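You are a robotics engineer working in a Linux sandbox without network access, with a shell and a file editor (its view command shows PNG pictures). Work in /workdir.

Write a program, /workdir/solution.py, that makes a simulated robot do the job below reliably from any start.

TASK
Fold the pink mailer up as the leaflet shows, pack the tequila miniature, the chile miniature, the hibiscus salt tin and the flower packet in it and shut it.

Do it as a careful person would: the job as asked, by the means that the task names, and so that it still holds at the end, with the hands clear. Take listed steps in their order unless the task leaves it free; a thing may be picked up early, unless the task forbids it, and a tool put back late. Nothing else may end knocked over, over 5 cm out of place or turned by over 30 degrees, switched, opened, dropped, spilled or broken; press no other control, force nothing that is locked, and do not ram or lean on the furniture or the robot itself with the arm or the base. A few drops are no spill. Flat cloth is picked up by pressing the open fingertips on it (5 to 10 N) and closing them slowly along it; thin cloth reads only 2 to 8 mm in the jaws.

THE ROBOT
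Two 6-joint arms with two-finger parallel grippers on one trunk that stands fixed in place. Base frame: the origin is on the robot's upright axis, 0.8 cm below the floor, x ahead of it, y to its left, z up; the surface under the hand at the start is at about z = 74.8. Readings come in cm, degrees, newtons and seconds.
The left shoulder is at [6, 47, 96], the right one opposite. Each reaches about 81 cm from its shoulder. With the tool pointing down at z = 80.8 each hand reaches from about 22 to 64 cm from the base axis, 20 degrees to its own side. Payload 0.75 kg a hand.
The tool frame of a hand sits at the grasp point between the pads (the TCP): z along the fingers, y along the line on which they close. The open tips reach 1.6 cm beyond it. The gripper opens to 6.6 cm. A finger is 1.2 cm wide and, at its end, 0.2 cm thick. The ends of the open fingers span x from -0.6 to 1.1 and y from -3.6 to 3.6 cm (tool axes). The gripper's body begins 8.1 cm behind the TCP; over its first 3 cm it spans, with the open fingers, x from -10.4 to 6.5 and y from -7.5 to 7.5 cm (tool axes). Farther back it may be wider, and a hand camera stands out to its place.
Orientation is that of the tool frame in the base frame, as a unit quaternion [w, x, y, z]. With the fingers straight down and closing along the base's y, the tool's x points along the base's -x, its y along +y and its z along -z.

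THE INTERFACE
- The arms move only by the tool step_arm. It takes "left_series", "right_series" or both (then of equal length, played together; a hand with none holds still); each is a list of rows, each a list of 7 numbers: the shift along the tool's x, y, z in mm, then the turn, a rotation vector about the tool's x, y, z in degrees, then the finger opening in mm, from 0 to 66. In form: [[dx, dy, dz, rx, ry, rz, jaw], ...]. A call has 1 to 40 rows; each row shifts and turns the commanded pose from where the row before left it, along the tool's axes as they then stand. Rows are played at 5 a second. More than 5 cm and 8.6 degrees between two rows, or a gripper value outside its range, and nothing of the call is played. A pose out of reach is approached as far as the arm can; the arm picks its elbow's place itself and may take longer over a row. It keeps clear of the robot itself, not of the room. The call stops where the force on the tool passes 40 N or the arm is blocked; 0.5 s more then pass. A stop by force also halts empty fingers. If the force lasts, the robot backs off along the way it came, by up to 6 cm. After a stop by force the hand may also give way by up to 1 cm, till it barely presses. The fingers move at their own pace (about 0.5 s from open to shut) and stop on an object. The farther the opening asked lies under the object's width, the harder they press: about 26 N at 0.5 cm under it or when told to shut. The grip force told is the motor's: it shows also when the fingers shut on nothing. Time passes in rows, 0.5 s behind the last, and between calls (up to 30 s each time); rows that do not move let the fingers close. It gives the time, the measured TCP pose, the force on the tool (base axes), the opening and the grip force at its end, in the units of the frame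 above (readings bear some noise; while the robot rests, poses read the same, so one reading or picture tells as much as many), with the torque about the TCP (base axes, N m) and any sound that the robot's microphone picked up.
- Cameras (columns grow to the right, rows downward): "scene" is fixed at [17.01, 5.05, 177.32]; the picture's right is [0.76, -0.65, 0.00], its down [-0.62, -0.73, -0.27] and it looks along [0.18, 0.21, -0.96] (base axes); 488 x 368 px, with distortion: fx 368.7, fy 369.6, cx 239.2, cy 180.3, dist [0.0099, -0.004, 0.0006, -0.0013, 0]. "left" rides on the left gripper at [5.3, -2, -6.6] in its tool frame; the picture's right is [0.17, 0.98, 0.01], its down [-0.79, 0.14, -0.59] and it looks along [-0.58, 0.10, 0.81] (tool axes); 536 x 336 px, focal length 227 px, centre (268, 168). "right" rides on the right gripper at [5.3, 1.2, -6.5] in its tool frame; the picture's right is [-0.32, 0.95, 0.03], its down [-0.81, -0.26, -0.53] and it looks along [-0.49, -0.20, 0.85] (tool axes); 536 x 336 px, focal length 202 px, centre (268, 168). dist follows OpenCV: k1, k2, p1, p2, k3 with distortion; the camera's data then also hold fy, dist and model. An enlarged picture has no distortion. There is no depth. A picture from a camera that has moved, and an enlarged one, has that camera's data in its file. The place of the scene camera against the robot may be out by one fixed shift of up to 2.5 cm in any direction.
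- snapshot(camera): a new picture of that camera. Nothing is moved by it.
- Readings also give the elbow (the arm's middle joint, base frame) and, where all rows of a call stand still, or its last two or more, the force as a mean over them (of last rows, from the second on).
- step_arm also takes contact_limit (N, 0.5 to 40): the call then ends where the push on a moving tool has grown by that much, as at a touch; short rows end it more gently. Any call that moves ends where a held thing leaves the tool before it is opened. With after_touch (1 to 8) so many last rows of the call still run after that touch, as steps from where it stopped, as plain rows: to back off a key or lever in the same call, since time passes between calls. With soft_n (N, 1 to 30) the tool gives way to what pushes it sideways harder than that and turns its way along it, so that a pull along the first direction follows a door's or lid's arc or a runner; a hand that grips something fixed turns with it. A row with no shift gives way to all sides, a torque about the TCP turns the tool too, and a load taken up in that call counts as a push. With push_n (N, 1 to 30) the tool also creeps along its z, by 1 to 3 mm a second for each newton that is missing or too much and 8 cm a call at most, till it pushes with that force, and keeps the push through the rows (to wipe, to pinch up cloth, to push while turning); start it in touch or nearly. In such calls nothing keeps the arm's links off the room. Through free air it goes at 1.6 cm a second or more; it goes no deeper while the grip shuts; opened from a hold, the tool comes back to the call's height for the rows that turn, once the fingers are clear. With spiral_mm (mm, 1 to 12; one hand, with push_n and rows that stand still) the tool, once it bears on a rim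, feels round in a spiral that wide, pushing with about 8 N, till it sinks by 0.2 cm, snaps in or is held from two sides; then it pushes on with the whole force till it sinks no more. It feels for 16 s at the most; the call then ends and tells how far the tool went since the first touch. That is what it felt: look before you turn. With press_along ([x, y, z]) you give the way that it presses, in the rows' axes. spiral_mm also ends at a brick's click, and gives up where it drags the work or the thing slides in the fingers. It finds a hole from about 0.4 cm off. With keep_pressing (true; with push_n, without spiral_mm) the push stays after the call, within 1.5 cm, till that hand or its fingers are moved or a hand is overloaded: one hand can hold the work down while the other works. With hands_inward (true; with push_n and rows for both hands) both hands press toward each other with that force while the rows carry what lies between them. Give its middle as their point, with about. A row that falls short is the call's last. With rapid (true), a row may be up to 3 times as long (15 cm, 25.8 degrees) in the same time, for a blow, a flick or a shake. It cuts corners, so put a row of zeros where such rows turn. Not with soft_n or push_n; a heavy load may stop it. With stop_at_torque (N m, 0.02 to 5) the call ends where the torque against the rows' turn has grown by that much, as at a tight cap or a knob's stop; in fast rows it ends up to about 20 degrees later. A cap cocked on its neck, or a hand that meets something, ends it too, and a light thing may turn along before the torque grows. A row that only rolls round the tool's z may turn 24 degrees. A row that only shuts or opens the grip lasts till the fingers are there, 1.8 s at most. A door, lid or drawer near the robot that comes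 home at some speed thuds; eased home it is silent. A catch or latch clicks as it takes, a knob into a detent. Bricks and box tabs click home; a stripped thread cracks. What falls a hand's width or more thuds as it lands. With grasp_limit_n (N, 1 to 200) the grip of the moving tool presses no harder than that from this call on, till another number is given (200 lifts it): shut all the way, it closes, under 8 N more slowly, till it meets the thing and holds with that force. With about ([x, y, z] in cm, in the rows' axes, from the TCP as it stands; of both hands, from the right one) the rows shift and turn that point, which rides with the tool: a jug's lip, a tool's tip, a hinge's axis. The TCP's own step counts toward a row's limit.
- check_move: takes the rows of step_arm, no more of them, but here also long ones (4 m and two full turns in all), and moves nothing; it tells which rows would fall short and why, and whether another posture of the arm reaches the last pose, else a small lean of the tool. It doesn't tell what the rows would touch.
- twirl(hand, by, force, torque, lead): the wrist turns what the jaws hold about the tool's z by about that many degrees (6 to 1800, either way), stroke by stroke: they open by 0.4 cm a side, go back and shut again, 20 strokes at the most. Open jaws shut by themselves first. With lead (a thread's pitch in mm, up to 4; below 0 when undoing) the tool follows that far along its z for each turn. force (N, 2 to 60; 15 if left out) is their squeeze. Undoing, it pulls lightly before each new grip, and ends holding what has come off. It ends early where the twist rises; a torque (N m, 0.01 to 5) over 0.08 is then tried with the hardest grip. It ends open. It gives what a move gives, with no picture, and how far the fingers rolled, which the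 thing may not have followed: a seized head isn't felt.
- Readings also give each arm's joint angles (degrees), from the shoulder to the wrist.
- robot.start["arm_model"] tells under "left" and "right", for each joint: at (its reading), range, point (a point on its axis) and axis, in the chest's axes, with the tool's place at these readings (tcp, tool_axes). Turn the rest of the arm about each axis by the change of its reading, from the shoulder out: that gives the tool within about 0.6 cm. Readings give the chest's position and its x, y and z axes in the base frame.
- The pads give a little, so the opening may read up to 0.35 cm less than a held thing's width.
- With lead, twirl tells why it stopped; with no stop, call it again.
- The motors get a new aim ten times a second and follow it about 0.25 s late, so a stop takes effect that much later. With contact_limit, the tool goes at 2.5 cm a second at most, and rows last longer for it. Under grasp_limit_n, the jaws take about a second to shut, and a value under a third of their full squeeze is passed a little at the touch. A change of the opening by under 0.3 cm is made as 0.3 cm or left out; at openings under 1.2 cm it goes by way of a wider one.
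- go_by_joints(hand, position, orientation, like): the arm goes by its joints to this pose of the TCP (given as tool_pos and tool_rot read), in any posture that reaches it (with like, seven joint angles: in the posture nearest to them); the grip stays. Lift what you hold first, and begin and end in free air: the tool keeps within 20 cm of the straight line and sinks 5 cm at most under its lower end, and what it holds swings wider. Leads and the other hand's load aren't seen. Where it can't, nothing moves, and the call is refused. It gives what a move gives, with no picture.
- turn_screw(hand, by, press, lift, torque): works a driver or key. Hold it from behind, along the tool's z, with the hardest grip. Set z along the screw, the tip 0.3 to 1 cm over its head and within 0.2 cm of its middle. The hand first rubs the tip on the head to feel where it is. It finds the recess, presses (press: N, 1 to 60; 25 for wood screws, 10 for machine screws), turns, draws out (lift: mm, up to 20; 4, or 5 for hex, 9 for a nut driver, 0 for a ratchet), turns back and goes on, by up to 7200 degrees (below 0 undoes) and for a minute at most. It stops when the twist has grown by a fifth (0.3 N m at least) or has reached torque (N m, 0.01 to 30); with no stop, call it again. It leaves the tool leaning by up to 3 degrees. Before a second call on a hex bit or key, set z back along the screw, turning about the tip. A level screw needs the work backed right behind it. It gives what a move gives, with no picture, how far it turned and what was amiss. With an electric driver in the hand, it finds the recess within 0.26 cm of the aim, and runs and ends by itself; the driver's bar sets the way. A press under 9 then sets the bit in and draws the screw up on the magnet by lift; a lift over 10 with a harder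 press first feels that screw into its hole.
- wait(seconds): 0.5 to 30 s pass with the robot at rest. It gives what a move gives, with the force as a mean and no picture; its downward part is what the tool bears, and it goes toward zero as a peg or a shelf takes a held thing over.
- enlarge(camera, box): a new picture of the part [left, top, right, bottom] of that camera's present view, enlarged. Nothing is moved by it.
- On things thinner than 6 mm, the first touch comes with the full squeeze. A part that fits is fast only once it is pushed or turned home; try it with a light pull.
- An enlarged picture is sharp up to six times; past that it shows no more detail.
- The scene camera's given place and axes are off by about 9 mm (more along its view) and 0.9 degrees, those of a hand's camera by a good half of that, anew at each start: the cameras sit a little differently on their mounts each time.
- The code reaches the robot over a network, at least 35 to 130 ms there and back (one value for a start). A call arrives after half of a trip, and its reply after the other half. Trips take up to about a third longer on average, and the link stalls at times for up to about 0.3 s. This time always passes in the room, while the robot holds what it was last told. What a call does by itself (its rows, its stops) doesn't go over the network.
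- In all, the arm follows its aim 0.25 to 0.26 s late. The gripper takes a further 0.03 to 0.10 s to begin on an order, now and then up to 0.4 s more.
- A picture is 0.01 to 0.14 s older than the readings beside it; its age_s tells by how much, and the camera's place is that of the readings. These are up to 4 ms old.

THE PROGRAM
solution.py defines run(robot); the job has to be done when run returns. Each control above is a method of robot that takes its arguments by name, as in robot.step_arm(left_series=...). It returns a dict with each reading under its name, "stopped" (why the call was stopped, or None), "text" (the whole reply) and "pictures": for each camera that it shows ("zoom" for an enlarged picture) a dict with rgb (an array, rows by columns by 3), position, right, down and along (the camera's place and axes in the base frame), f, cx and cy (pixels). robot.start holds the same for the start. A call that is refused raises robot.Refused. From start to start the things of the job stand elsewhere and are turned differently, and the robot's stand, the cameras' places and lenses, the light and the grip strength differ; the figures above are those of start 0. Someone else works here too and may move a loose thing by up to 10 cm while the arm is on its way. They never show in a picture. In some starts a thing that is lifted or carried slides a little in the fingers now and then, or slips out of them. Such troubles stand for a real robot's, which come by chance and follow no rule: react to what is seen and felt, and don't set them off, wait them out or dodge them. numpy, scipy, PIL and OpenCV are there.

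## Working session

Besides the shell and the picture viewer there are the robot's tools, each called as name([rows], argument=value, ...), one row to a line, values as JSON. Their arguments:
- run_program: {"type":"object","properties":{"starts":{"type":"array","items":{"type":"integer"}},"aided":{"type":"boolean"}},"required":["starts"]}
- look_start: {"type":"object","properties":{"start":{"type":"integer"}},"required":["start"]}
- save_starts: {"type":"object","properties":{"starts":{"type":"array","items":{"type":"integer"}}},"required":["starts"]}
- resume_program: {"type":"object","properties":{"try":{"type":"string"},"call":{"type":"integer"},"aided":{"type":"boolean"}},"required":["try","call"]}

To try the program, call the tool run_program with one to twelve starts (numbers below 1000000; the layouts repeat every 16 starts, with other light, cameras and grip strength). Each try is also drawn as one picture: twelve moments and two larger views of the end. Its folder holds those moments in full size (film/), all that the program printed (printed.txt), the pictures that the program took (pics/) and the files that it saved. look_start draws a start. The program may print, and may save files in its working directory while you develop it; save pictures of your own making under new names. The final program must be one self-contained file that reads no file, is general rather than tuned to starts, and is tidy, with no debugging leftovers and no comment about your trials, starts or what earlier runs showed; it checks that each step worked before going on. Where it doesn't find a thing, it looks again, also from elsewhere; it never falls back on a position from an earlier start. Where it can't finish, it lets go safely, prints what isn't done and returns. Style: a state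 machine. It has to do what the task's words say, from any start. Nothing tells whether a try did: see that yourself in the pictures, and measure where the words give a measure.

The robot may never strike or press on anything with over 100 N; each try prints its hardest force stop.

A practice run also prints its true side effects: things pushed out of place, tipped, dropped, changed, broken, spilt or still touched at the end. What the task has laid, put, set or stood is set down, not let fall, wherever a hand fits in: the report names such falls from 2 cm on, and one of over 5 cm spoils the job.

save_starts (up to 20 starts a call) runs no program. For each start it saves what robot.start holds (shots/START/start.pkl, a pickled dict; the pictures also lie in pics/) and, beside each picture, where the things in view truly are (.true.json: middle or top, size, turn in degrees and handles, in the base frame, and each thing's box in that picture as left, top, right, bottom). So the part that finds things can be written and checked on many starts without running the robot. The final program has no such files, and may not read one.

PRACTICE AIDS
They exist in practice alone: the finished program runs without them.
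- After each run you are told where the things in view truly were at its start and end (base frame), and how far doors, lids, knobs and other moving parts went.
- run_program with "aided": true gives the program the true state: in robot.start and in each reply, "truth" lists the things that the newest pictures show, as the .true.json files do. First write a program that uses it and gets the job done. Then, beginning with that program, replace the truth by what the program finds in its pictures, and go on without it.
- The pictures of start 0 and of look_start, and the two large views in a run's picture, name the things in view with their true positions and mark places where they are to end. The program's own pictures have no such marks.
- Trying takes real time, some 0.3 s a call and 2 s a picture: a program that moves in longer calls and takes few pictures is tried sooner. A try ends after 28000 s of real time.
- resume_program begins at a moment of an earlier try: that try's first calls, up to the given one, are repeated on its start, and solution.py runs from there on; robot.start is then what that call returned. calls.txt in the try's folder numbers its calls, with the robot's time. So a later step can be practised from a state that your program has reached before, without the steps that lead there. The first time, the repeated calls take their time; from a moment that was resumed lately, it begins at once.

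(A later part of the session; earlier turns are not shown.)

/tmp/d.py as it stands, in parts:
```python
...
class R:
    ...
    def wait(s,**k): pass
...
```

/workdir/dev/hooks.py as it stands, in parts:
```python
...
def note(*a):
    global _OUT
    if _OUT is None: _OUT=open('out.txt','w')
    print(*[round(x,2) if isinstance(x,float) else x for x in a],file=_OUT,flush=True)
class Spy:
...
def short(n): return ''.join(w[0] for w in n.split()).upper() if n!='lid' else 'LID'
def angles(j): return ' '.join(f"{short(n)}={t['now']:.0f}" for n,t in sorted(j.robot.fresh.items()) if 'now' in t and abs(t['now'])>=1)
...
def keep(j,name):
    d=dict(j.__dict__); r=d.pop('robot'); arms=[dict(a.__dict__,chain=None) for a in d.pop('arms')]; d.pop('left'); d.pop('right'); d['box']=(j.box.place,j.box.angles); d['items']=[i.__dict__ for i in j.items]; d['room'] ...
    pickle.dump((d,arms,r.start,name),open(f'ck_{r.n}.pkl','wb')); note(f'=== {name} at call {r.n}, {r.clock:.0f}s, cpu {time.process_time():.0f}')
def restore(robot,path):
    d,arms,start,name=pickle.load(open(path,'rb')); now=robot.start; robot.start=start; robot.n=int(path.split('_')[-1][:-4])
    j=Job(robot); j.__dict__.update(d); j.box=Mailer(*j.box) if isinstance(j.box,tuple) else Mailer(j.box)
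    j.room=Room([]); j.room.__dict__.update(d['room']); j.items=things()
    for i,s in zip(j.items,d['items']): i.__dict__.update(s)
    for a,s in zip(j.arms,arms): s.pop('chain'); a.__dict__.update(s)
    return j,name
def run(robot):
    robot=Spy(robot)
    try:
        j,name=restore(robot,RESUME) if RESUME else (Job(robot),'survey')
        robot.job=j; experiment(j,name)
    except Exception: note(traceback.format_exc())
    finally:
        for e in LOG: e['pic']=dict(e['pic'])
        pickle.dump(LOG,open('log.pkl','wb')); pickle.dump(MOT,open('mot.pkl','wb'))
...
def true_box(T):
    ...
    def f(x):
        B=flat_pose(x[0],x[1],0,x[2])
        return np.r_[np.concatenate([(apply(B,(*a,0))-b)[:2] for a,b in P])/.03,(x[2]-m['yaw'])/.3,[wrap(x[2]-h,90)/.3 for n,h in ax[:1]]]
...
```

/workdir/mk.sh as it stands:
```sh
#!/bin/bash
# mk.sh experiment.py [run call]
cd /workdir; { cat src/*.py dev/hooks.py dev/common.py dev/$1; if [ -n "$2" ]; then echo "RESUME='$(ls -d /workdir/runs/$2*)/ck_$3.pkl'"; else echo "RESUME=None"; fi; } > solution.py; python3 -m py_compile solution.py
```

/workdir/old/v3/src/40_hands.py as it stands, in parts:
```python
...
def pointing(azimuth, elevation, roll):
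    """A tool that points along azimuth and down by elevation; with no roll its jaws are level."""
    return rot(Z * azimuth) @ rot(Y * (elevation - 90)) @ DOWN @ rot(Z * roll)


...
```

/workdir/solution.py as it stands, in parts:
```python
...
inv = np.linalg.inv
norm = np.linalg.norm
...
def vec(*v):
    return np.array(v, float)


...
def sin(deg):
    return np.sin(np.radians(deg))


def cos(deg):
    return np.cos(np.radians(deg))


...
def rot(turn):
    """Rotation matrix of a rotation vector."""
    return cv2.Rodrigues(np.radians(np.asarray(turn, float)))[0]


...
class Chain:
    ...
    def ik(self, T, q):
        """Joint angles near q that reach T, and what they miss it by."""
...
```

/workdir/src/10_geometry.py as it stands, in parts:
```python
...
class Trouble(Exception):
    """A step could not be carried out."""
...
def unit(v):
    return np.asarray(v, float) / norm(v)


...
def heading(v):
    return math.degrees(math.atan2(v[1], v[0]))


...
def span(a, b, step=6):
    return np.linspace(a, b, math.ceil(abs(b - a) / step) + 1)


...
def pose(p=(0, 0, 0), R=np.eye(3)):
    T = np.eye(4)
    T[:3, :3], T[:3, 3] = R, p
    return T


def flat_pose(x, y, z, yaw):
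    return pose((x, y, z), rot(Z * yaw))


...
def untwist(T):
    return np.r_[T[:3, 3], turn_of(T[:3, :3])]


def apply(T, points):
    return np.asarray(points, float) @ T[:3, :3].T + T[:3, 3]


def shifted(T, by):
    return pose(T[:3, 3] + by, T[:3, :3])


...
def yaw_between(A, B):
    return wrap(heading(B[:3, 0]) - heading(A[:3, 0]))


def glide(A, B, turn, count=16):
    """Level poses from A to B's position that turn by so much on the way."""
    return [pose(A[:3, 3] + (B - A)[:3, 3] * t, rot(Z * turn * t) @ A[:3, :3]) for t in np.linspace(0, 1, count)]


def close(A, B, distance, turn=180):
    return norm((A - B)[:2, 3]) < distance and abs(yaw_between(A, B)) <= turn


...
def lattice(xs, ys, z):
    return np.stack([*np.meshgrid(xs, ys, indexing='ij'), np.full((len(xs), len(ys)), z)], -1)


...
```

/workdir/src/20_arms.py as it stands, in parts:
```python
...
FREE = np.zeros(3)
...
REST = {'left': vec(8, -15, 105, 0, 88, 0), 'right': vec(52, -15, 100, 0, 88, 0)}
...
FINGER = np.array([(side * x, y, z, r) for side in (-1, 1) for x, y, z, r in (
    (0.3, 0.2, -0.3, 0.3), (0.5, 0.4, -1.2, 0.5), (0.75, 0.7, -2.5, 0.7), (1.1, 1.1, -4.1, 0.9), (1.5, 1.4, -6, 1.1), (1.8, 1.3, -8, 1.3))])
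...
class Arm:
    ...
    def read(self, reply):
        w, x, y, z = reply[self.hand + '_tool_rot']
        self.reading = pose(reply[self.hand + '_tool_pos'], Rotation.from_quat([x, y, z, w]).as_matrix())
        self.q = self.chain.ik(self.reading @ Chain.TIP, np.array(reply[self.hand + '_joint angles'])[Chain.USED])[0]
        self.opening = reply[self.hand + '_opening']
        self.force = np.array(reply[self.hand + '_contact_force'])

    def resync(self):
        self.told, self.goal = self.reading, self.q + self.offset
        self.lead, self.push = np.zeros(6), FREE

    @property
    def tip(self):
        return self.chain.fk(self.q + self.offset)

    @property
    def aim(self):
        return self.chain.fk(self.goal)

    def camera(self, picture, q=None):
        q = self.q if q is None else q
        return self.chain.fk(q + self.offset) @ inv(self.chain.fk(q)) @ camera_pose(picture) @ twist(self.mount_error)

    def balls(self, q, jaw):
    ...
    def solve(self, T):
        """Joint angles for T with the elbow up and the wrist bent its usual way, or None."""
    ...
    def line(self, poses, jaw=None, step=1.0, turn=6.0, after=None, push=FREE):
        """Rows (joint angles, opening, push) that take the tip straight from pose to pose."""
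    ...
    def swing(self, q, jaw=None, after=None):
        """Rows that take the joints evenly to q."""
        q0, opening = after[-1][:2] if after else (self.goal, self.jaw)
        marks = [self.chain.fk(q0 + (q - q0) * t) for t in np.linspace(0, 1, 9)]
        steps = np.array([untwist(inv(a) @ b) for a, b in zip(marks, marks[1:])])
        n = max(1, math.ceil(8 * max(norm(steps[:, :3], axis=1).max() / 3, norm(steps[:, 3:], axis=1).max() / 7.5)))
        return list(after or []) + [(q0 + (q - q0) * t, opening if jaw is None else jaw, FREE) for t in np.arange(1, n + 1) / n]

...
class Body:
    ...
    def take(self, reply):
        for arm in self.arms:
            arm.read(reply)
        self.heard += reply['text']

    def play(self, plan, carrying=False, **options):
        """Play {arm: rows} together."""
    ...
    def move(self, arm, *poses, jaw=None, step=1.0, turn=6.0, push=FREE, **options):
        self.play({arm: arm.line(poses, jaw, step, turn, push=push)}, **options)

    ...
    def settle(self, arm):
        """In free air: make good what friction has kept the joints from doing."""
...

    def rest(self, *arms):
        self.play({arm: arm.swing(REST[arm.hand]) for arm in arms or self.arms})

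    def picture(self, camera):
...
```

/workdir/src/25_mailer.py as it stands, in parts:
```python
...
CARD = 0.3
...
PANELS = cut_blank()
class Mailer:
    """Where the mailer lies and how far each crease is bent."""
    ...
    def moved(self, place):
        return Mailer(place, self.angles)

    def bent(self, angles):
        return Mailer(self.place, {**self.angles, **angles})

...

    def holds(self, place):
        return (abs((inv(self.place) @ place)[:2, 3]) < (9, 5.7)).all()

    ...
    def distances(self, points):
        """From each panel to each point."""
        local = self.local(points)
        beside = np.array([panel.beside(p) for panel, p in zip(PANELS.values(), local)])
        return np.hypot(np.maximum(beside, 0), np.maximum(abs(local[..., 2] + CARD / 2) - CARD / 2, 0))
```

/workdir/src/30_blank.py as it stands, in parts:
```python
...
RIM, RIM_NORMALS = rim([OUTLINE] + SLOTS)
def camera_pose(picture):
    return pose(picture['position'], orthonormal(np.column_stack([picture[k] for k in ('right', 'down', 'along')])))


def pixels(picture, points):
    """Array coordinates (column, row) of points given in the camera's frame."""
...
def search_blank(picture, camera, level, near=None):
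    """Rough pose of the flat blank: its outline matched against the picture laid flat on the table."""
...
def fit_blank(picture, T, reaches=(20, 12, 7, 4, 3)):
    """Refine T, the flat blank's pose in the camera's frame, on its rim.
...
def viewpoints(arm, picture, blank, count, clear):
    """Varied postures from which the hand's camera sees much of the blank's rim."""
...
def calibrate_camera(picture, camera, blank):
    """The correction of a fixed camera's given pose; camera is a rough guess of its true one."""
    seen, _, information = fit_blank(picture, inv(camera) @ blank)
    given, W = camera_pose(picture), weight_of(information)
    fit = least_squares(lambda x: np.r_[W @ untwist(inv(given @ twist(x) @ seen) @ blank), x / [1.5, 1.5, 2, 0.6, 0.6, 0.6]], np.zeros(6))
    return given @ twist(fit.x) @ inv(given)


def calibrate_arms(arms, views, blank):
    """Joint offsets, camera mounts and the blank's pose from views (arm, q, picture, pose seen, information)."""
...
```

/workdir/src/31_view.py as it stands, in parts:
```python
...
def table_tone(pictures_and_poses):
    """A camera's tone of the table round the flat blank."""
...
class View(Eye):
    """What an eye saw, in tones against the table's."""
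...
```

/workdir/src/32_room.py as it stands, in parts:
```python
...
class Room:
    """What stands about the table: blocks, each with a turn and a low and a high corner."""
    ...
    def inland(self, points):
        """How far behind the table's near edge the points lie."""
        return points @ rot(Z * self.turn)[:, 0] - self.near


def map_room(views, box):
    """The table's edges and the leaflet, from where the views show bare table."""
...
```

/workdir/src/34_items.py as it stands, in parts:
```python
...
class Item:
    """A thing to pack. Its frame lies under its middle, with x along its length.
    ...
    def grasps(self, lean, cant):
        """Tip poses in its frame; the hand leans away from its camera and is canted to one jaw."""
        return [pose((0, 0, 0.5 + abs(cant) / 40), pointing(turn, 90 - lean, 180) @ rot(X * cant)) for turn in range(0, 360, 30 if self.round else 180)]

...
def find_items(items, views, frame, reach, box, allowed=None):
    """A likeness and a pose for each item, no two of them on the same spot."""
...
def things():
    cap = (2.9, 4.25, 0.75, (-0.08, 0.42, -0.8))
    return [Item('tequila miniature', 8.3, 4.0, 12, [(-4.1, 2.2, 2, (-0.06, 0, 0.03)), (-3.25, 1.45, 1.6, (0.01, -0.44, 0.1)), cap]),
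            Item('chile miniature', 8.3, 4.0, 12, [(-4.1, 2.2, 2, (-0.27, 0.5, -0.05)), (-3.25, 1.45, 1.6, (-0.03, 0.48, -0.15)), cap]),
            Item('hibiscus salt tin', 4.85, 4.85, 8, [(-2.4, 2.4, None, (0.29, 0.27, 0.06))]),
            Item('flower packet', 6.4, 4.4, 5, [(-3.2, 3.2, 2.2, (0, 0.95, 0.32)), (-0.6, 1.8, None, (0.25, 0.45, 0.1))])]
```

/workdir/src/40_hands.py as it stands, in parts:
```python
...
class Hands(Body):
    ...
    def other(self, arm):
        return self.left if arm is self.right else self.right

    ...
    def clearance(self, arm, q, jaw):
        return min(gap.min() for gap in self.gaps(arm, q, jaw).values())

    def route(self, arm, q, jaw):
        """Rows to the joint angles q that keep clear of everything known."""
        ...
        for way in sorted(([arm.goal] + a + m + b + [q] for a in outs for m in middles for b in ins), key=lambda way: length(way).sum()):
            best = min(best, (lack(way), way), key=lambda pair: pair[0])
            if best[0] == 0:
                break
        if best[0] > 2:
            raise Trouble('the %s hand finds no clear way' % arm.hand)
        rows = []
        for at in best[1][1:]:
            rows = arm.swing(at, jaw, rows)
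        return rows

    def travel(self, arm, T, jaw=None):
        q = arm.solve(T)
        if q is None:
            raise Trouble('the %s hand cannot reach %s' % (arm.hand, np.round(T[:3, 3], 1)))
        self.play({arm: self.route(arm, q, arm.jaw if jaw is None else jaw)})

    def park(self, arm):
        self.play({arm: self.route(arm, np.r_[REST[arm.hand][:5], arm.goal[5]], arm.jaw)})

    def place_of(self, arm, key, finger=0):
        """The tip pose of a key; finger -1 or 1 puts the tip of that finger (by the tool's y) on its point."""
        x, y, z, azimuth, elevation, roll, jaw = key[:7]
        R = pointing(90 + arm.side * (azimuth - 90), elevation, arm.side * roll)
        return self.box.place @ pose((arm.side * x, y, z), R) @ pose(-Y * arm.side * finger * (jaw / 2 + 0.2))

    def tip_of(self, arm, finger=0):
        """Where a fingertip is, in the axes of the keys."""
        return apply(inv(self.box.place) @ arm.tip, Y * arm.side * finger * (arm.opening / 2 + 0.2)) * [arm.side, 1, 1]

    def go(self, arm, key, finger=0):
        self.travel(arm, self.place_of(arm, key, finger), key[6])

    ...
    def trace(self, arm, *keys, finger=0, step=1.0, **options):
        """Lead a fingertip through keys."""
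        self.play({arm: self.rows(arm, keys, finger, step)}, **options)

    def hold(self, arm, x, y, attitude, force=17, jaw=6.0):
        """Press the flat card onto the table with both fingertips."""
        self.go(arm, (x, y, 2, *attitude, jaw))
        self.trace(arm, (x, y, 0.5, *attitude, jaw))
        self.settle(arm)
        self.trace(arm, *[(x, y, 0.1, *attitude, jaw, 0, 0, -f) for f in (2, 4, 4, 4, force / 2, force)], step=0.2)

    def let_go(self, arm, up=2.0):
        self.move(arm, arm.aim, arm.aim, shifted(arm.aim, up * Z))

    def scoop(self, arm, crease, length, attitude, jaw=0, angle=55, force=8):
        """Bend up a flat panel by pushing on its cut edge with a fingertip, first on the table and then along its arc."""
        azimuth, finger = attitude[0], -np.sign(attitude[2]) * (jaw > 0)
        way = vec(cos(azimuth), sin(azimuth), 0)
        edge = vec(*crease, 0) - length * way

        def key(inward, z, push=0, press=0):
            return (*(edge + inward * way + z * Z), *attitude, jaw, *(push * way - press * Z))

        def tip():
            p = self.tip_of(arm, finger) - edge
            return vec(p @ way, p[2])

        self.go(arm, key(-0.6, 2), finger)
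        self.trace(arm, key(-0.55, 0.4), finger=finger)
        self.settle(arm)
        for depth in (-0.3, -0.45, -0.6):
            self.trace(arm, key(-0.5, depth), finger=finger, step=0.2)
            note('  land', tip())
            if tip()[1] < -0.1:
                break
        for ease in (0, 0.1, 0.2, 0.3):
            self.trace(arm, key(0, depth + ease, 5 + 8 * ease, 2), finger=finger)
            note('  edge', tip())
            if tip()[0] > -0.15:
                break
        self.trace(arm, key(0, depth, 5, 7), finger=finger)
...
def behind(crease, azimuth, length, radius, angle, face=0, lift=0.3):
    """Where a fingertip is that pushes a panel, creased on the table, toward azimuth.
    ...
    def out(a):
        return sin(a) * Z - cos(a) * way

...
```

```bash
cd /workdir && python3 - <<'EOF'
p='src/40_hands.py'; s=open(p).read()
s=s.replace('''            rows = arm.swing(at, jaw, rows)
        return rows
''','''            rows = arm.swing(at, jaw, rows)
        return rows + rows[-1:]
''')
s=s.replace('''    def park(self, arm):
        self.play({arm: self.route(arm, np.r_[REST[arm.hand][:5], arm.goal[5]], arm.jaw)})
''','''    def park(self, *arms):
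        for arm in arms or self.arms:
            if not arm.parked:
                self.play({arm: self.route(arm, np.r_[REST[arm.hand][:5], arm.goal[5]], arm.jaw)})
''')
s=s.replace('''    def let_go(self, arm, up=2.0):
        self.move(arm, arm.aim, arm.aim, shifted(arm.aim, up * Z))
''','''    def let_go(self, arm, up=2.0):
        self.move(arm, arm.aim, arm.aim, shifted(arm.aim, up * Z))

    def pinch(self, arm, T, jaw):
        """Take card between the fingers, coming along them."""
        self.travel(arm, T @ pose(-5 * Z), jaw)
        self.move(arm, T)
        self.settle(arm)
        self.grip(arm, 0)
        note('  pinch', arm.opening)
        if not 0.08 < arm.opening < 1.3:
            raise Trouble('the %s hand has missed the card' % arm.hand)

    def anchor(self, arm, key, jaw=3):
        """Take a wall and press the mailer onto the table by it."""
        self.pinch(arm, self.place_of(arm, key), jaw)
        self.move(arm, arm.aim, push=-8 * Z)

    def unpinch(self, arm, jaw=3, back=5):
        self.move(arm, arm.aim)
        self.grip(arm, jaw)
        self.move(arm, arm.aim @ pose(-back * Z))

    def on_panel(self, arm, name, angles, point, z, x):
        """A tip pose that rides with a panel, given on the flat blank by its point and its z and x axes."""
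        mirror = vec(arm.side, 1, 1)
        z, x = mirror * z, mirror * x
        return self.box.bent(angles).frames[name] @ pose(mirror * point, np.c_[x, np.cross(z, x), z])
''')
open(p,'w').write(s)
p='src/20_arms.py'; s=open(p).read()
s=s.replace('''    def camera(self, picture, q=None):''','''    @property
    def parked(self):
        return abs(self.goal - REST[self.hand])[:5].max() < 2

    def camera(self, picture, q=None):''')
s=s.replace('''    def rest(self, *arms):
        self.play({arm: arm.swing(REST[arm.hand]) for arm in arms or self.arms})
''','''    def wait(self, seconds):
        self.take(self.robot.wait(seconds=seconds))
''')
open(p,'w').write(s)
EOF
cat > src/42_sight.py <<'EOF'


# ---------------------------------------------------------------- looking

class Sight(Hands):
    """Takes pictures and keeps the mailer, the room and the items up to date."""

    def figure(self, arm=None, q=None):
        """Balls that fill both arms as they stand, or with one of them at q."""
        balls = [a.balls(q, 0) if a is arm else a.balls(a.q + a.offset, a.opening) for a in self.arms]
        return [np.concatenate(part) for part in zip(*balls)]

    def scene_picture(self, points):
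        whole = self.robot.start['pictures']['scene']
        at = pixels(whole, apply(inv(self.scene_fix @ camera_pose(whole)), points[:, None] + 4 * np.vstack([np.eye(3), -np.eye(3)])))
        box = np.clip([at.min((0, 1)), at.max((0, 1))], 0, whole['rgb'].shape[1::-1])
        return self.robot.enlarge(camera='scene', box=[int(v) for v in box.ravel()])['pictures']['zoom']

    def scene_view(self, points):
        picture = self.scene_picture(points)
        return View(picture, self.scene_fix @ camera_pose(picture), *self.figure(), self.tone['scene'])

    def hand_view(self, arm):
        picture = self.picture(arm.hand)
        return View(picture, arm.camera(picture), *self.figure(), self.tone[arm.hand])

    def study_blank(self, arm):
        """Fit the flat blank in varied pictures by a hand's camera, and learn the arm's friction on the way."""
        blank, fits, lags = self.box.place, [], []
        for q in viewpoints(arm, self.robot.start['pictures'][arm.hand], blank, 9, lambda q: self.clearance(arm, q, 6.6) > 3):
            rows = self.route(arm, q, arm.jaw)
            before = rows[-4][0] if len(rows) > 3 else arm.goal
            self.play({arm: rows})
            lags.append((np.sign(q - before) * (abs(q - before) > 0.4), arm.goal - arm.offset + arm.bias + arm.lead * arm.play - arm.q))
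            picture = self.picture(arm.hand)
            camera = arm.camera(picture)
            guesses = (blank, search_blank(picture, camera, blank[2, 3], blank))
            T, agree, information = max((fit_blank(picture, inv(camera) @ guess) for guess in guesses), key=lambda fit: fit[1])
            if agree >= 60:
                fits.append((arm, arm.q, picture, T, information))
        for j in range(6):
            rows = np.array([(abs(way[j]), way[j], abs(way[j]) * lag[j]) for way, lag in lags] + [(1, 0, arm.bias[j]), (0, 2, 2 * arm.play[j])])
            arm.bias[j], play = np.linalg.lstsq(rows[:, :2], rows[:, 2], rcond=None)[0]
            arm.play[j] = max(0.1, play)
        self.park(arm)
        if len(fits) < 5:
            raise Trouble('the %s camera does not find the mailer' % arm.hand)
        self.tone[arm.hand] = table_tone([fit[2:4] for fit in fits])
        return fits

    def outlooks(self, arm):
        """Postures well clear of everything, each with the eye that the hand's camera has there."""
        for _ in range(160):
            p = self.rng.uniform((25, 14, 15) if arm is self.left else (25, -18, 15), (50, 48, 25) if arm is self.left else (50, 8, 25)) + self.table * Z
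            T = pose(p, pointing(*self.rng.uniform((-50, 58, -165), (50, 100, 165)) + heading(p - arm.shoulder) * X))
            q = arm.solve(T)
            if q is not None and q[4] > 20 and q[2] > 25 and self.clearance(arm, q, 0) > 3:
                yield q, Eye(self.robot.start['pictures'][arm.hand], T @ arm.mount, *self.figure(arm, q))

    def look_over(self, arm, points, count):
        """Views by a hand's camera that show the points from above."""
        options = [(q, eye.worth(points)) for q, eye in self.outlooks(arm)]
        need, chosen, views = np.full(len(points), 0.55), [], []
        for _ in range(min(count, len(options))):
            q, worth = max(options, key=lambda option: np.minimum(option[1], need).sum())
            need = np.maximum(need - worth, 0.1 * need)
            chosen.append(q)
        for q in sorted(chosen, key=lambda q: q[5] * np.sign(-arm.goal[5])):
            self.play({arm: self.route(arm, q, 0)})
            views.append(self.hand_view(arm))
        self.park(arm)
        return views

    def look_round(self):
        """Views of all the table beside the mailer."""
        points = lattice(np.arange(19, 68, 2.5), np.arange(-26, 62, 2.5), self.table + Item.HEIGHT).reshape(-1, 3)
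        points = points[self.box.distances(points).min(0) > 2]
        views = [self.scene_view(points * [1.2, 1.1, 1])]
        for arm in self.arms:
            views += self.look_over(arm, points[arm.side * (points[:, 1] - 14) < 0], 4)
        return views

    def locate(self, views=()):
        """Find the items whose places are not known."""
        lost = [item for item in self.items if item.place is None]

        def allowed(points):
            free = (self.room.distances(points) > 1.5) & (self.room.inland(points) > -1) & (self.box.distances(points).min(0) > 1)
            return np.all([free] + [item.distances(points) > 1.5 for item in self.items if item.loose], 0)

        for attempt in range(3 if lost else 0):
            views = list(views) + (self.look_round() if attempt or not views else [])
            found = find_items(lost, views, flat_pose(42, 18, self.table, 0), (26, 46), self.box, allowed)
            note('locate', [(item.name[:3], round(float(f[0]), 2), f[1][:2, 3].round(1)) for item, f in zip(lost, found)])
            if min(likeness for likeness, _ in found) > 0.62 - 0.06 * attempt:
                for item, (_, item.place) in zip(lost, found):
                    item.loose = True
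                return
        if lost:
            raise Trouble('not found: the ' + ', the '.join(item.name for item in lost))

    def confirm(self, arm, item, distance):
        """Measure the item again by the hand's camera, and make sure that it has not moved."""
        def allowed(points):
            return np.all([np.ones(len(points))] + [other.distances(points) > 1 for other in self.items if other.loose and other is not item], 0)

        before = item.place
        (likeness, item.place), = find_items([item], [self.hand_view(arm)], before, (9, 9), self.box, allowed)
        note('  confirm', item.name[:3], float(likeness), untwist(inv(before) @ item.place)[[0, 1, 5]])
        if likeness < 0.45:
            item.place, item.loose = None, False
        if likeness < 0.45 or not close(before, item.place, distance, 20):
            raise Trouble('the %s is not where it was' % item.name)
EOF
cat > src/44_porter.py <<'EOF'


# ---------------------------------------------------------------- carrying the items

PACKING_LEANS = [(12, 0), (4, 0), (12, 6), (12, -6)]
ALL_LEANS = [(lean, cant) for cant in (0, 8, -8) for lean in (0, 12, -12, 22, -22, 32, -32)]


class Porter(Sight):
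    """Picks the items up and sets them down."""

    def arm_for(self, item):
        return self.left if item.place[1, 3] > 5 else self.right

    def leeway(self, arm, q, jaw, item):
        """How much room the arm has, the item aside; small things and the table count as four times as far."""
        gaps = self.gaps(arm, q, jaw)
        gaps.pop(item.name, None)
        gaps['table'] = gaps['table'][2 * len(FINGER):]
        return min(3, *(gap.min() * (1 if name in ('room', 'own arm', 'hand') else 4) for name, gap in gaps.items()))

    def reaches(self, arm, G, jaw, item):
        """The arm's leeway at G and on its way down to it; -9 out of reach."""
        q, room = arm.solve(shifted(G, 6 * Z)), 3
        if q is None:
            return -9
        for z in (6, 3, 0):
            q, miss = arm.chain.ik(shifted(G, z * Z), q)
            if miss > 0.05 or q[4] < 15 or q[2] < 20 or abs(q[5]) > 160:
                return -9
            room = min(room, self.leeway(arm, q, jaw, item))
        return room

    def best_grasp(self, arm, item, place, leans):
        return max(((self.reaches(arm, place @ G, 6.6, item) - 0.3 * i / len(leans), G) for i, lean in enumerate(leans) for G in item.grasps(*lean)),
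                   key=lambda option: option[0])

    def space(self, item, place):
        """How far the item would be from everything else."""
        points = apply(place, item.outline + 0.3 * Z)
        return min(self.room.distances(points).min(), 3 * self.box.distances(points).min(),
                   *(other.distances(points).min() for other in self.items if other.loose and other is not item))

    def take_up(self, arm, item, G):
        """Grasp the item at G in its frame; gives the grasp as it came out."""
        self.travel(arm, shifted(item.place @ G, 3 * Z) @ pose((1.5, 0, -5)), 6.6)
        self.confirm(arm, item, 2.5)
        self.move(arm, shifted(item.place @ G, 2.6 * Z))
        self.settle(arm)
        self.confirm(arm, item, 0.9)
        self.move(arm, shifted(item.place @ G, 2.3 * Z), item.place @ G, step=0.8)
        self.grip(arm, 0, grasp_limit_n=item.squeeze)
        note('  grasp', item.name, arm.opening)
        if abs(arm.opening - item.width + 0.1) > 0.55:
            raise Trouble('the %s is not between the fingers' % item.name)
        self.confirm(arm, item, 1.5)
        return inv(item.place) @ arm.tip

    def ferry(self, arm, item, G, end, then):
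        """Rows that carry the held item to just above end, as low as the way allows, and on through more poses."""
        start, best = item.place, (-9, None)
        middle, across = (start + end)[:3, 3] / 2, unit(np.cross((end - start)[:3, 3] + 1e-3, Z))
        least = yaw_between(start, end)
        for lift in (1, 2.8):
            for aside in (0, 7, -7, 14, -14):
                for turn in (least, least - 360 * np.sign(least)):
                    via = pose(middle + aside * across + lift * Z, rot(Z * turn / 2) @ start[:3, :3])
                    way = glide(shifted(start, lift * Z), via, turn / 2, 8) + glide(via, shifted(end, lift * Z), turn / 2, 8)[1:]
                    try:
                        rows = arm.line([T @ G for T in way], step=2)
                        whole = arm.line([T @ G for T in then], step=1.2, after=rows)
                    except Trouble:
                        continue
                    rooms = [[self.leeway(arm, q, item.width, item) for q, _, _ in rows], [min(1, self.space(item, T)) for T in way]]
                    loss = max(min(1.5, room[0], room[-1]) - min(room) for room in rooms)
                    if loss < 0.1:
                        return whole
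                    best = max(best, (-loss, whole), key=lambda option: option[0])
        if best[0] < -1:
            raise Trouble('there is no clear way for the ' + item.name)
        return best[1]

    def set_down(self, arm, item, G, rows, end, jaw):
        """Carry the item by the rows, which end above end, and lower it there."""
        item.place, item.loose, self.load = None, False, arm
        self.play({arm: rows}, carrying=True)
        self.settle(arm)
        self.play({arm: arm.line([shifted(end @ G, -0.1 * Z)], step=0.3)}, carrying=True)
        note('  down', arm.opening, untwist(inv(end) @ arm.tip @ inv(G)))
        if arm.opening < item.width - 0.8:
            raise Trouble('the %s has slipped out' % item.name)
        item.place, self.load = end, None
        self.grip(arm, jaw, grasp_limit_n=200)

    def free_spot(self, arm, item, G, busy):
        """The nearest pose for the item that is off the busy points and easy to take it from."""
        points = lattice(np.arange(22, 60, 1.5), np.arange(-26, 58, 1.5), self.table).reshape(-1, 3)
        points = points[(self.room.distances(points) > 3.5) & (self.room.inland(points) > 3) & (norm(points - arm.shoulder, axis=1) < 68)]
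        points = [p for p in sorted(points, key=lambda p: norm(p - item.place[:3, 3])) if norm(busy - p, axis=1).min() > 4.2]
        for margin, ease in ((3, 1.8), (2.3, 0.6)):
            for p in points:
                for turn in (0, 30, -30, 60, -60, 90, -90):
                    place = pose(p, rot(Z * turn) @ item.place[:3, :3])
                    if (min(item.distances(busy, place).min(), self.space(item, place)) > margin and self.reaches(arm, place @ G, 6.6, item) > 0.6
                            and self.best_grasp(arm, item, place, PACKING_LEANS[:1])[0] > ease):
                        return place
        raise Trouble('there is no free spot for the ' + item.name)

    def set_aside(self, item, busy):
        arm = self.arm_for(item)
        self.park(self.other(arm))
        room, G = self.best_grasp(arm, item, item.place, ALL_LEANS)
        note('aside', item.name, untwist(item.place)[[0, 1, 5]], room)
        if room < 0.3:
            return self.rake(arm, item)
        end = self.free_spot(arm, item, G, busy)
        note('  to', untwist(end)[[0, 1, 5]])
        G = self.take_up(arm, item, G)
        self.set_down(arm, item, G, self.ferry(arm, item, G, end, [shifted(end, 0.8 * Z)]), end, 6.6)
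        item.loose = True
        self.move(arm, shifted(arm.aim, 5 * Z))
        self.confirm(arm, item, 2)

    def rake(self, arm, item):
        """Draw an item that cannot be grasped into the open, with the fingertips pressed on its top."""
        presses = [pose(item.HEIGHT * Z - 0.7 * X, pointing(azimuth, elevation, roll))
                   for elevation in (80, 68, 56) for azimuth in range(0, 360, 45) for roll in (0, 180)]
        G = max(presses, key=lambda G: self.reaches(arm, item.place @ G, 2, item))
        ends = [shifted(item.place, 5 * vec(cos(a), sin(a), 0)) for a in range(0, 360, 30)]
        end = max(ends, key=lambda T: min(self.space(item, T), self.room.inland(T[:3, 3]), self.reaches(arm, T @ G, 2, item))
                  + self.best_grasp(arm, item, T, ALL_LEANS[:3])[0])
        note('  rake', self.reaches(arm, item.place @ G, 2, item), end[:2, 3])
        if self.reaches(arm, item.place @ G, 2, item) < 0:
            raise Trouble('the %s is out of reach' % item.name)
        self.travel(arm, item.place @ G @ pose((1.5, 0, -7)), 6.6)
        self.confirm(arm, item, 2.5)
        self.move(arm, shifted(item.place @ G, Z), jaw=2)
        self.settle(arm)
        self.move(arm, item.place @ G, step=0.3, push=-3 * Z)
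        self.move(arm, end @ G, step=0.5, push=-4 * Z)
        item.place = end
        self.let_go(arm)
        self.move(arm, arm.aim @ pose((1.5, 0, -5)), jaw=6.6)
        self.confirm(arm, item, 2.5)
EOF
cat > src/50_job.py <<'EOF'


# ---------------------------------------------------------------- the job

BLANK_SPOT = (35, 8, -12)      # x, y and yaw of the mailer while its front and back walls are raised
BOX_SPOT = (35, 8.5, -90)      # and from then on


class Job(Porter):
    """The state machine: each state does one step, checks it and names the next."""

    def spot(self, x, y, yaw):
        return flat_pose(x, y, self.table + CARD, yaw)

    def blank_way(self):
        """Poses of the flat blank on its way to its spot, between the trunk and the leaflet."""
        middle, end, way = pose(5.5 * Y), self.spot(*BLANK_SPOT), []
        for T in glide(self.box.place @ middle, end @ middle, yaw_between(self.box.place, end), 25)[1:]:
            T = T @ inv(middle)
            T = shifted(T, max(0, 10 - apply(T, RIM)[:, 0].min()) * X)
            way.append(max((shifted(T, -back * X) for back in np.arange(0, 6, 0.25)), key=lambda S: min(1, self.room.distances(apply(S, RIM)).min())))
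        return way

    def busy_points(self):
        """Points of the table that the mailer or the hands will pass over."""
        A, B = self.spot(*BLANK_SPOT), self.spot(*BOX_SPOT)
        flaps = RIM[abs(RIM[:, 1]) < 7]
        points = [apply(T, RIM[::2]) for T in self.blank_way()] + [apply(T, flaps) for T in glide(A, B, yaw_between(A, B))]
        points.append(apply(A, lattice((-3, 0, 3), (-15, -13, 31, 33), 0).reshape(-1, 3)))
        points.append(apply(B, lattice(np.r_[-33:-22:2, 23:34:2], (-5, -2.5, 0, 2), 0).reshape(-1, 3)))
        return np.vstack(points) - CARD * Z

    def haul(self, arm, way, lift):
        G = inv(self.box.place) @ arm.tip
        self.move(arm, *[shifted(T, lift * Z) @ G for T in way], step=1.2, turn=4)
        self.box = self.box.moved(way[-1])
        self.look(slack=4)

    def raise_edge(self, arm, panel, edge, height, bend, *scoop):
        """Scoop a panel until its edge stays so high that a fingertip fits under it."""
        crease, length, azimuth, roll, angle, force = scoop
        for elevation, jaw, more in ((82, 3, 0), (85, 3, 0), (80, 0, 0), (88, 3, 1), (82, 3, 2), (None, 0, 0)):
            if self.box.point(panel, *edge)[2] > height:
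                return
            if elevation:
                self.scoop(arm, crease, length, (azimuth, elevation, roll), jaw, angle, force + more)
                self.look(bend)
        raise Trouble('the %s does not come up' % panel)

    def expect(self, low, high, *names):
        for name in names:
            if not low <= self.box.angles[name] <= high:
                raise Trouble('the %s stands at %.0f degrees' % (name, self.box.angles[name]))

    # -------- getting ready

    def calibrate(self):
        """Find the blank and use it to calibrate both arms and all three cameras."""
        self.items, self.room, self.tone, self.load, self.rng = things(), Room(), {}, None, np.random.default_rng(0)
        self.play({arm: arm.swing(REST[arm.hand]) for arm in self.arms})
        scene = self.picture('scene')
        camera = camera_pose(scene)
        rough = camera @ fit_blank(scene, inv(camera) @ search_blank(scene, camera, 74.6))[0]
        blank, fits = flat_pose(*rough[:2, 3], 74.6, heading(rough[:3, 0])), []
        for arm in self.arms:
            self.box, self.table = Mailer(blank), blank[2, 3] - CARD
            fits += self.study_blank(arm)
            blank, misses = calibrate_arms(self.arms, fits, blank)
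        note('cal', untwist(blank), misses.round(1))
        if np.median(misses) > 5:
            raise Trouble('the cameras disagree about the mailer')
        self.box, self.table, self.scene_fix = Mailer(blank), blank[2, 3] - CARD, blank @ inv(rough)
        scene = self.scene_picture(apply(blank, RIM))
        self.scene_fix = calibrate_camera(scene, self.scene_fix @ camera_pose(scene), blank)
        self.tone['scene'] = table_tone([(scene, inv(self.scene_fix @ camera_pose(scene)) @ blank)])
        return 'explore'

    def explore(self):
        views = self.look_round()
        self.room = map_room(views, self.box)
        note('room', self.room.turn, self.room.near, self.room.right, self.room.left, self.room.low[3, 0], self.room.high[3, 0])
        self.locate(views)
        self.look()
        return 'clear'

    def clear(self):
        """Set aside the items that lie where the mailer will be folded."""
        self.locate()
        busy = self.busy_points()
        for item in self.items:
            if item.distances(busy).min() < 1.8:
                self.set_aside(item, busy)
                return 'clear'
        return 'place'

    def place(self):
        """Slide the blank to its spot by the fingertips, spread in one of its slots."""
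        left, right = self.arms
        end, way = self.spot(*BLANK_SPOT), self.blank_way()
        if close(self.box.place, end, 1.2, 4):
            return 'lift_lid'

        def reach(key):
            G = inv(self.box.place) @ self.place_of(left, key)
            q, count, ease = left.solve(shifted(self.box.place @ G, 2 * Z)), 0, 1
            for T in [] if q is None else way:
                q, miss = left.chain.ik(T @ G, q)
                gaps = self.gaps(left, q, 0)
                room = min(gaps['room'].min() / 5, gaps['own arm'].min() / 5, (q[2] - 25) / 40, (160 - abs(q[5])) / 30)
                if miss > 0.05 or room < 0.1:
                    break
                count, ease = count + 1, min(ease, room)
            return count, ease

        self.park(right)
        x, y, _, *attitude, _ = key = max(((x, y, 0, 0, 90, roll, 0) for x in (9.2, -9.2) for y in (3.1, -3.1) for roll in (90, -90)), key=reach)
        note('slot', key, reach(key))
        way = way[:max(1, reach(key)[0])]
        self.go(left, (x, y, 2, *attitude, 0))
        for aside in (0, -0.1, 0.1, -0.05, 0.05, -0.2, 0.2):
            self.look()
            at = (x + aside * np.sign(x), y)
            self.trace(left, (*at, 0.9, *attitude, 0), (*at, 0.4, *attitude, 0), step=0.4)
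            self.settle(left)
            self.trace(left, *[(*at, z, *attitude, 0, 0, 0, -force) for z, force in ((0.2, 0), (-0.15, 2), (-0.15, 5))], step=0.3)
            self.grip(left, 1.3)
            note('  tap', left.opening, self.tip_of(left))
            if left.opening < 0.7:
                break
            self.let_go(left, 1)
        else:
            raise Trouble('the fingertips miss the slot')
        for leg in np.array_split(way, math.ceil(len(way) / 12)):
            self.haul(left, leg, 0.1)
        if not close(self.box.place, way[-1], 0.6, 2):
            self.haul(left, way[-1:], 0)
        self.hold(right, 7 * np.sign(x), -4, (80 - yaw_between(end, self.box.place), 55, 0), jaw=4)
        self.grip(left, 0)
        self.let_go(left)
        self.let_go(right)
        self.park(left)
        self.look()
        return 'place'

    # -------- front and back walls

    def lift_lid(self):
        left, right = self.arms
        self.hold(right, 2, -1, (85, 55, 0))
        self.look()
        self.raise_edge(left, 'tuck flap', (0, 29.2), 1.2, {'lid': 8}, (-1, 11.98), 17.22, 270, 90, 35, 11)
        self.let_go(right)
        return 'front_wall'

    @staticmethod
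    def front_key(angle, force=0, press=0):
        return (*behind((0, -5.9), 90, 6.18, 4.8, angle, 69, 0.6), 90, np.interp(angle, (70, 135), (50, 32)), 0, 6,
                0, force * sin(angle), force * cos(angle) - press)

    def front_wall(self):
        """Bend the front wall well past upright and keep it there, which also holds the blank."""
        left, right = self.arms
        self.go(right, (3, -14, 4, 90, 80, 90, 3))
        self.hold(left, -1, -0.5, (285, 48, 0))
        self.look()
        self.raise_edge(right, 'front wall', (3, -12.08), 1.5, {'front wall': 23}, (3, -5.9), 6.18, 90, 90, 55, 12)
        rest = self.box.angles['front wall']
        keys = np.array([self.front_key(a, min(4, (a - rest) / 6)) for a in span(max(rest, 19), 135, 10)])
        self.go(right, offset(keys[0], 0, -1.2, 1))
        self.trace(right, offset(keys[0], 0, -1.2, 0), *keys, self.front_key(136, 6, 9))
        self.look({'front wall': 135})
        self.expect(115, 180, 'front wall')
        self.let_go(left)
        return 'back_wall'

    def back_wall(self):
        """Swing the lid over by its end, then bend the back wall well past upright."""
        left, right = self.arms

        def far(angle, radius=None):
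            radius = radius or np.interp(angle, (0, 8, 20), (22.2, 21.8, 21))
            return 0, 5.9 + radius * cos(angle), 0.1 + radius * sin(angle), 265, np.interp(angle, (0, 12, 90, 180), (50, 25, 25, 55)), 90, 0

        def near(angle, force=0):
            return (0, 5.9 + 8.6 * cos(angle), 8.6 * sin(angle), 265, np.interp(angle, (50, 90, 160), (20, 25, 55)), 90, 0,
                    0, -force * sin(angle), force * cos(angle))

        self.go(left, (0, 30.8, 3, 265, 55, 90, 0))
        self.look()
        self.trace(left, far(0, 24.2), far(0))
        self.trace(left, *[far(a) for a in span(0, 115, 4)], *[far(a) for a in span(115, 40, 8)], step=2)
        self.look({'back wall': 45, 'lid': 14})
        self.expect(35, 180, 'back wall')
        self.go(left, near(38))
        self.trace(left, *[near(a, min(2.5, (a - 38) / 20)) for a in span(38, 120)])
        self.trace(left, *[near(a, 3) for a in span(120, 138)], near(139, 5), step=0.6)
        self.wait(20)
        self.trace(left, *[near(a) for a in span(139, 70)])
        self.trace(right, *[self.front_key(a) for a in span(135, 60, 12)])
        self.look({'back wall': 80, 'lid': 12, 'front wall': 80})
        self.expect(65, 110, 'front wall', 'back wall')
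        self.park()
        return 'turn'

    def turn(self):
        """Take the mailer by its front wall to where both hands reach its sides."""
        left = self.left
        end = self.spot(*BOX_SPOT)
        self.look()
        if close(self.box.place, end, 1.5, 5):
            return 'right_ears'
        _, y, z = self.box.point('front wall', 0, -9, -CARD / 2)
        self.pinch(left, self.place_of(left, (3, y, z, 90, self.box.angles['front wall'], -90, 0)), 3)
        self.look()
        for leg in np.array_split(glide(self.box.place, end, yaw_between(self.box.place, end)), 2):
            self.haul(left, leg, 0.1)
        self.unpinch(left)
        return 'turn'

    # -------- ears and side walls

    def fold_ears(self, arm):
        """Bend both ears of a side well past square, so that they stay inside."""
        ears = [arm.hand + ' front ear', arm.hand + ' back ear']
        for way, name in zip((-1, 1), ears):
            wall = self.box.point(PANELS[name].parent, 0, 9 * way, -CARD / 2)[1]

            def key(angle):
                off = np.interp(angle, (0, 60), (0.7, 0.3))
                return (9.5 + 4 * cos(angle) + off * sin(angle), wall - way * (4 * sin(angle) - off * cos(angle)), 3,
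                        *((np.interp(angle, (0, 130), (205, 180)), 35) if way > 0 else (180, 50)), 0, 0)

            self.go(arm, offset(key(-18), 3, 0, 1))
            self.trace(arm, *[key(a) for a in span(-18, 125, 12)], (13, way * 2.5, 3, 180, 35, 0, 0))
            self.look({name: 65})
        both = (7.3, 0.2, 3, 180, 33, 0, 6.4)
        self.trace(arm, offset(both, 5.7, 0, 0), (*both, -3))
        self.wait(15)
        self.trace(arm, both, offset(both, 6.7, 0, 0))
        self.look(dict.fromkeys(ears, 78))
        self.expect(62, 120, *ears)

    def fold_side(self, arm):
        """Raise the outer wall over the ears, roll the inner wall down and press its tabs into the slots."""
        outer, top, inner = (arm.hand + name for name in (' outer wall', ' wall top', ' inner wall'))

        def key(x, z, elevation=90, roll=-90, jaw=0, force=0):
            return x, -1.5, z, 180, elevation, roll, jaw, 0, 0, -force

        def under(angle):
            radius = np.interp(angle, (0, 24), (11.6, 10.6))
            return key(9.87 + radius * cos(angle), 0.1 + radius * sin(angle), np.interp(angle, (0, 20), (55, 45)), 0)

        def over(angle, radius):
            x = 9.2 + radius * cos(angle) + 0.3 * sin(angle)
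            return key(x, 5.9 + radius * sin(angle) - 0.2 * cos(angle), jaw=10.1 - x)

        self.raise_edge(arm, inner, (arm.side * 22.7, 0), 1.7, {outer: 13}, (10.3, 0), 12.4, 180, -90 * arm.side, 50, 10)
        self.go(arm, key(24.5, 2, 55, 0), -1)
        self.trace(arm, key(24, 0.1, 55, 0), *[under(a) for a in span(0, 52)], finger=-1)
        self.look({outer: 50})
        self.expect(25, 90, outer)
        self.trace(arm, under(52), key(10, 8.2, 55, 0), key(8.3, 7.3, 70, -30), key(7, 6.3, 85, -70), key(5.5, 6.2, jaw=2), over(180, 4.5), finger=-1)
        self.look({outer: 90, top: 80, inner: 15})
        self.trace(arm, *[over(a, np.interp(a, (180, 245), (4.8, 4.3))) for a in span(180, 245, 8)], finger=-1)
        self.heard = ''
        for z in (2.3, 2.6, 2.9):
            self.trace(arm, over(245, 4.2), key(8.9, z, jaw=0.9), finger=-1)
            self.grip(arm, 0)
            note('  wall', arm.opening)
            if arm.opening < 1.3:
                break
            self.grip(arm, 2.6)
            self.trace(arm, over(245, 4.3), finger=-1)
        else:
            raise Trouble('the %s does not go down' % inner)
        self.grip(arm, 3)
        self.trace(arm, key(9.5, 2, jaw=3), key(9.5, 8, jaw=3))
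        self.look({outer: 90, top: 82, inner: 96, arm.hand + ' front ear': 90, arm.hand + ' back ear': 90, 'front wall': 90, 'back wall': 90})
        self.trace(arm, key(9.3, 8), key(9.3, 6.6))
        self.settle(arm)
        self.trace(arm, key(9.3, 6.3, force=3), key(9.3, 6.1, force=8), key(9.3, 6.1, force=8), key(9.3, 6.1, force=15))
        self.trace(arm, key(9.3, 6.3), key(9.3, 9))
        self.look()
        note('  clicks', self.heard.count('click'))
        if self.box.point(inner, arm.side * 22.7, 0)[0] * arm.side < 8.7:
            raise Trouble('the tabs of the %s are not home' % inner)

    def right_ears(self):
        self.anchor(self.left, (4, -5.9, 2.5, 180, 70, 180, 0))
        self.look({'front wall': 90})
        self.fold_ears(self.right)
        self.unpinch(self.left)
        self.look({'front wall': 85})
        return 'right_side'

    def right_side(self):
        left, right = self.arms
        self.pinch(left, self.place_of(left, (7.5, 7, 4.2, 180, 32, 0, 0)), 6)
        self.trace(left, (7.5, 5.7, 4.2, 180, 32, 0, 0, 0, 0, -8))
        self.look({'back wall': 91})
        self.fold_side(right)
        return 'left_ears'

    def left_ears(self):
        left, right = self.arms
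        self.anchor(right, (9.5, -1.5, 3, 180, 90, -90, 0))
        self.unpinch(left)
        self.trace(left, (19, 5.9, 10, 180, 32, 0, 3))
        self.look()
        self.fold_ears(left)
        return 'left_side'

    def left_side(self):
        self.fold_side(self.left)
        self.unpinch(self.right)
        self.park()
        self.look()
        return 'pack'

    # -------- packing

    def pack(self):
        """Each hand stacks the items of its side in its half of the box."""
        self.locate()
        item = next((item for item in self.items if item.stack is None), None)
        if item is None:
            self.park()
            self.look()
            return 'wings'
        arm = self.arm_for(item)
        self.park(self.other(arm))
        room, G = self.best_grasp(arm, item, item.place, PACKING_LEANS)
        note('pack', item.name, untwist(item.place)[[0, 1, 5]], room)
        if room < 0.3:
            self.set_aside(item, apply(self.box.place, lattice(np.arange(-16, 17, 2), np.arange(-16, 17, 2), -CARD).reshape(-1, 3)))
            return 'pack'
        level = sum(other.HEIGHT for other in self.items if other.stack == arm.side)
        yaw = 90 - heading(G[:3, 0])
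        G = self.take_up(arm, item, G)

        def at(x, y, z):
            return self.box.place @ flat_pose(arm.side * x, y, z, yaw)

        rows = self.ferry(arm, item, G, at(16.5, -2, -CARD), [at(16, -2, 5), at(13, -2, 7.2), at(4, -1.5, 7.2), at(3.1, -0.3, 6.6), at(3.1, 0.3, level + 0.8)])
        self.set_down(arm, item, G, rows, at(3.1, 0.3, level), arm.opening + 0.7)
        item.stack = arm.side
        self.move(arm, shifted(arm.aim, self.box.place[:3, :3] @ (0, -2, 9 - level)))
        self.look()
        return 'pack'

    # -------- the lid

    def wings(self):
        """Twist both wings square and lower the lid until they are inside the walls."""
        def grip(arm, lid, wing):
            name = arm.hand + ' lid wing'
            return self.on_panel(arm, name, {'lid': lid, name: wing}, (12.3, 19.2, -0.15), (-sin(12), -cos(12), 0), (cos(12), -sin(12), 0))

        lid, plan = self.box.angles['lid'], {}
        for arm in self.arms:
            self.travel(arm, grip(arm, lid, 0) @ pose(-5 * Z), 4)
        self.play({arm: arm.line([grip(arm, lid, 0)]) for arm in self.arms})
        self.play({arm: [(arm.goal, 0, FREE)] * 2 for arm in self.arms})
        note('  wings', [arm.opening for arm in self.arms])
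        self.look()
        way = [(lid + (10 - lid) * wing / 94, wing) for wing in span(0, 94)] + [(lid, 94) for lid in span(10, 46, 4)] + [(48, 90)]
        self.play({arm: arm.line([grip(arm, *step) for step in way], 0, 3, 8, push=-1.5 * Z) for arm in self.arms})
        self.look({'lid': 46, 'left lid wing': 90, 'right lid wing': 90})
        self.expect(80, 110, 'left lid wing', 'right lid wing')
        return 'tuck'

    def leave_wing(self, arm):
        self.unpinch(arm, 1.3, 3.5)
        self.move(arm, shifted(arm.aim, self.box.place[:3, :3] @ (8 * arm.side, 0, 3)))

    def tuck(self):
        """Crease the tuck flap while the right hand holds the box down by the lid's hinge."""
        left, right = self.arms

        def grip(lid, flap):
            return self.on_panel(left, 'tuck flap', {'lid': lid, 'tuck flap': flap}, (6.6, 26.6, -0.15), -X, Y)

        def hinge(z, force=0):
            return 3.5, 5, z, 180, 50, 0, 0, -0.1 * force, -0.2 * force, -force

        self.leave_wing(left)
        self.look()
        lid = self.box.angles['lid']
        self.pinch(left, grip(lid, self.box.angles['tuck flap']), 4)
        self.leave_wing(right)
        self.move(left, *[grip(a, 0) for a in span(lid, 66)], step=1.5)
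        self.look({'lid': 66})
        self.go(right, hinge(9))
        self.trace(right, hinge(7.2))
        self.settle(right)
        self.trace(right, hinge(6.6, 3), hinge(6.5, 7), hinge(6.5, 13))
        self.look()
        self.move(left, *[grip(np.interp(a, (0, 40, 100), (66, 56, 52)), a) for a in span(0, 100)], step=1.5)
        self.wait(10)
        self.grip(left, 1)
        self.move(left, grip(52, 92), grip(52, 75), grip(52, 75) @ pose(-5 * Z))
        self.look({'lid': 54, 'tuck flap': 55})
        self.expect(35, 120, 'tuck flap')
        return 'shut'

    def shut(self):
        """Lead the tuck flap in behind the front wall and press the lid home."""
        left, right = self.arms

        def flap(lid, angle, out, force, jaw, press):
            point = self.box.bent({'lid': lid, 'tuck flap': angle}).point('tuck flap', 0, 27, -0.5 - out)
            return (*point, 100, 55, -90, jaw, 0, -force * cos(lid + angle), -force * sin(lid + angle) - press)

        def top(lid, out=0, force=0):
            return (*self.box.bent({'lid': lid}).point('lid', 0, 22.3, -0.5 - out), 100, 70, -90, 0, 0, 0, -force)

        rest = self.box.angles['lid'], self.box.angles['tuck flap']
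        marks = [(*rest, 0, 1, 6.4, 0), (55, 113, 0, 5, 6.4, 0), (55, 113, 0, 4, 3.7, 0), (62, 113, 0, 3, 3.7, 4), (69, 108, 0, 2, 3.7, 4)]
        self.go(left, flap(*rest, 2, 0, 6.4, 0), 1)
        for a, b in zip(marks, marks[1:]):
            self.trace(left, *[flap(*mark) for mark in np.linspace(a, b, 6)], finger=1, step=0.5)
        self.trace(left, flap(69, 102, 0, 0, 6, 0), flap(64, 102, 3, 0, 6, 0), finger=1)
        self.look({'lid': 74, 'tuck flap': 101})
        self.expect(88, 130, 'tuck flap')
        lid = self.box.angles['lid']
        self.go(left, top(lid, 2))
        self.trace(left, *[top(a, 0, 3) for a in span(lid, 90, 3)], top(90, 0, 6), top(90, 0, 12))
        self.wait(10)
        self.let_go(right)
        self.let_go(left)
        self.box = self.box.bent({'lid': 90, 'tuck flap': 90})
        self.park()
        self.look({'lid': 90})
        self.expect(86, 100, 'lid')
        return 'done'
EOF
cat >> src/40_hands.py <<'EOF'


def offset(key, *by):
    return np.r_[np.add(key[:3], by), key[3:]]
EOF
python3 - <<'EOF'
p='/workdir/src/25_mailer.py'; s=open(p).read()
s=s.replace('''    def holds(self''','''    def corners(self):
        return np.vstack([apply(self.frames[name], panel.solid) for name, panel in PANELS.items()])

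    def holds(self''')
open(p,'w').write(s)
p='/workdir/dev/hooks.py'; s=open(p).read()
s=s.replace("(Job(robot),'survey')","(Job(robot),'calibrate')").replace("j.room=Room([])","j.room=Room()")
s=s.replace("d.pop('left');","d['load']=None; d.pop('left');")
open(p,'w').write(s)
EOF
cat > dev/common.py <<'EOF'
def look(j,angles={},slack=1):
    j.box=j.box.bent(angles)
    if DRY: return
    import sys; f=sys._getframe(1); tag=f'{f.f_code.co_name}'
    j.robot.tag=tag; fresh={}; n0=len(LOG)
    j.scene_picture(j.box.corners()); fresh.update(j.robot.fresh)
    for a in j.arms: j.picture(a.hand); fresh.update(j.robot.fresh)
    j.robot.fresh=fresh; j.robot.tag=''; T=true_box(fresh)
    if not hasattr(j,'bridge'): j.bridge=j.box.place@inv(T)
    was=j.box; j.box=j.box.moved(j.bridge@T).bent({n:t['now'] for n,t in fresh.items() if 'now' in t})
    for e in LOG[n0:]: e.update(look=n0,moved=dict(angles),slack=slack,true=(j.box.place,dict(j.box.angles)),known=[n for n,t in fresh.items() if 'now' in t])
    ch=' '.join(f"{short(n)}={v:.0f}" for n,v in j.box.angles.items() if n in angles or abs(v-was.angles[n])>=2)
    note(f'[{j.robot.n}] {tag}:',ch,'|',untwist(inv(was.place)@j.box.place)[[0,1,5]].round(1))
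Job.look=look
STOP=None
def experiment(j,name):
    name=globals().get('FIRST') or name; fails=0
    while name not in('done',STOP):
        try: name=getattr(j,name)()
        except Trouble as t:
            note('TROUBLE',name,t); fails+=1
            if name not in('clear','pack') or fails>6 or DRY:
                j.look(); note(angles(j)); raise
            for a in j.arms:
                if not a.parked:
                    j.grip(a,6.6,grasp_limit_n=200); j.move(a,shifted(a.aim,4*Z))
        keep(j,name)
EOF
echo "STOP='lift_lid'" > dev/x30.py; ./mk.sh x30.py
```

```text
(no output)
```

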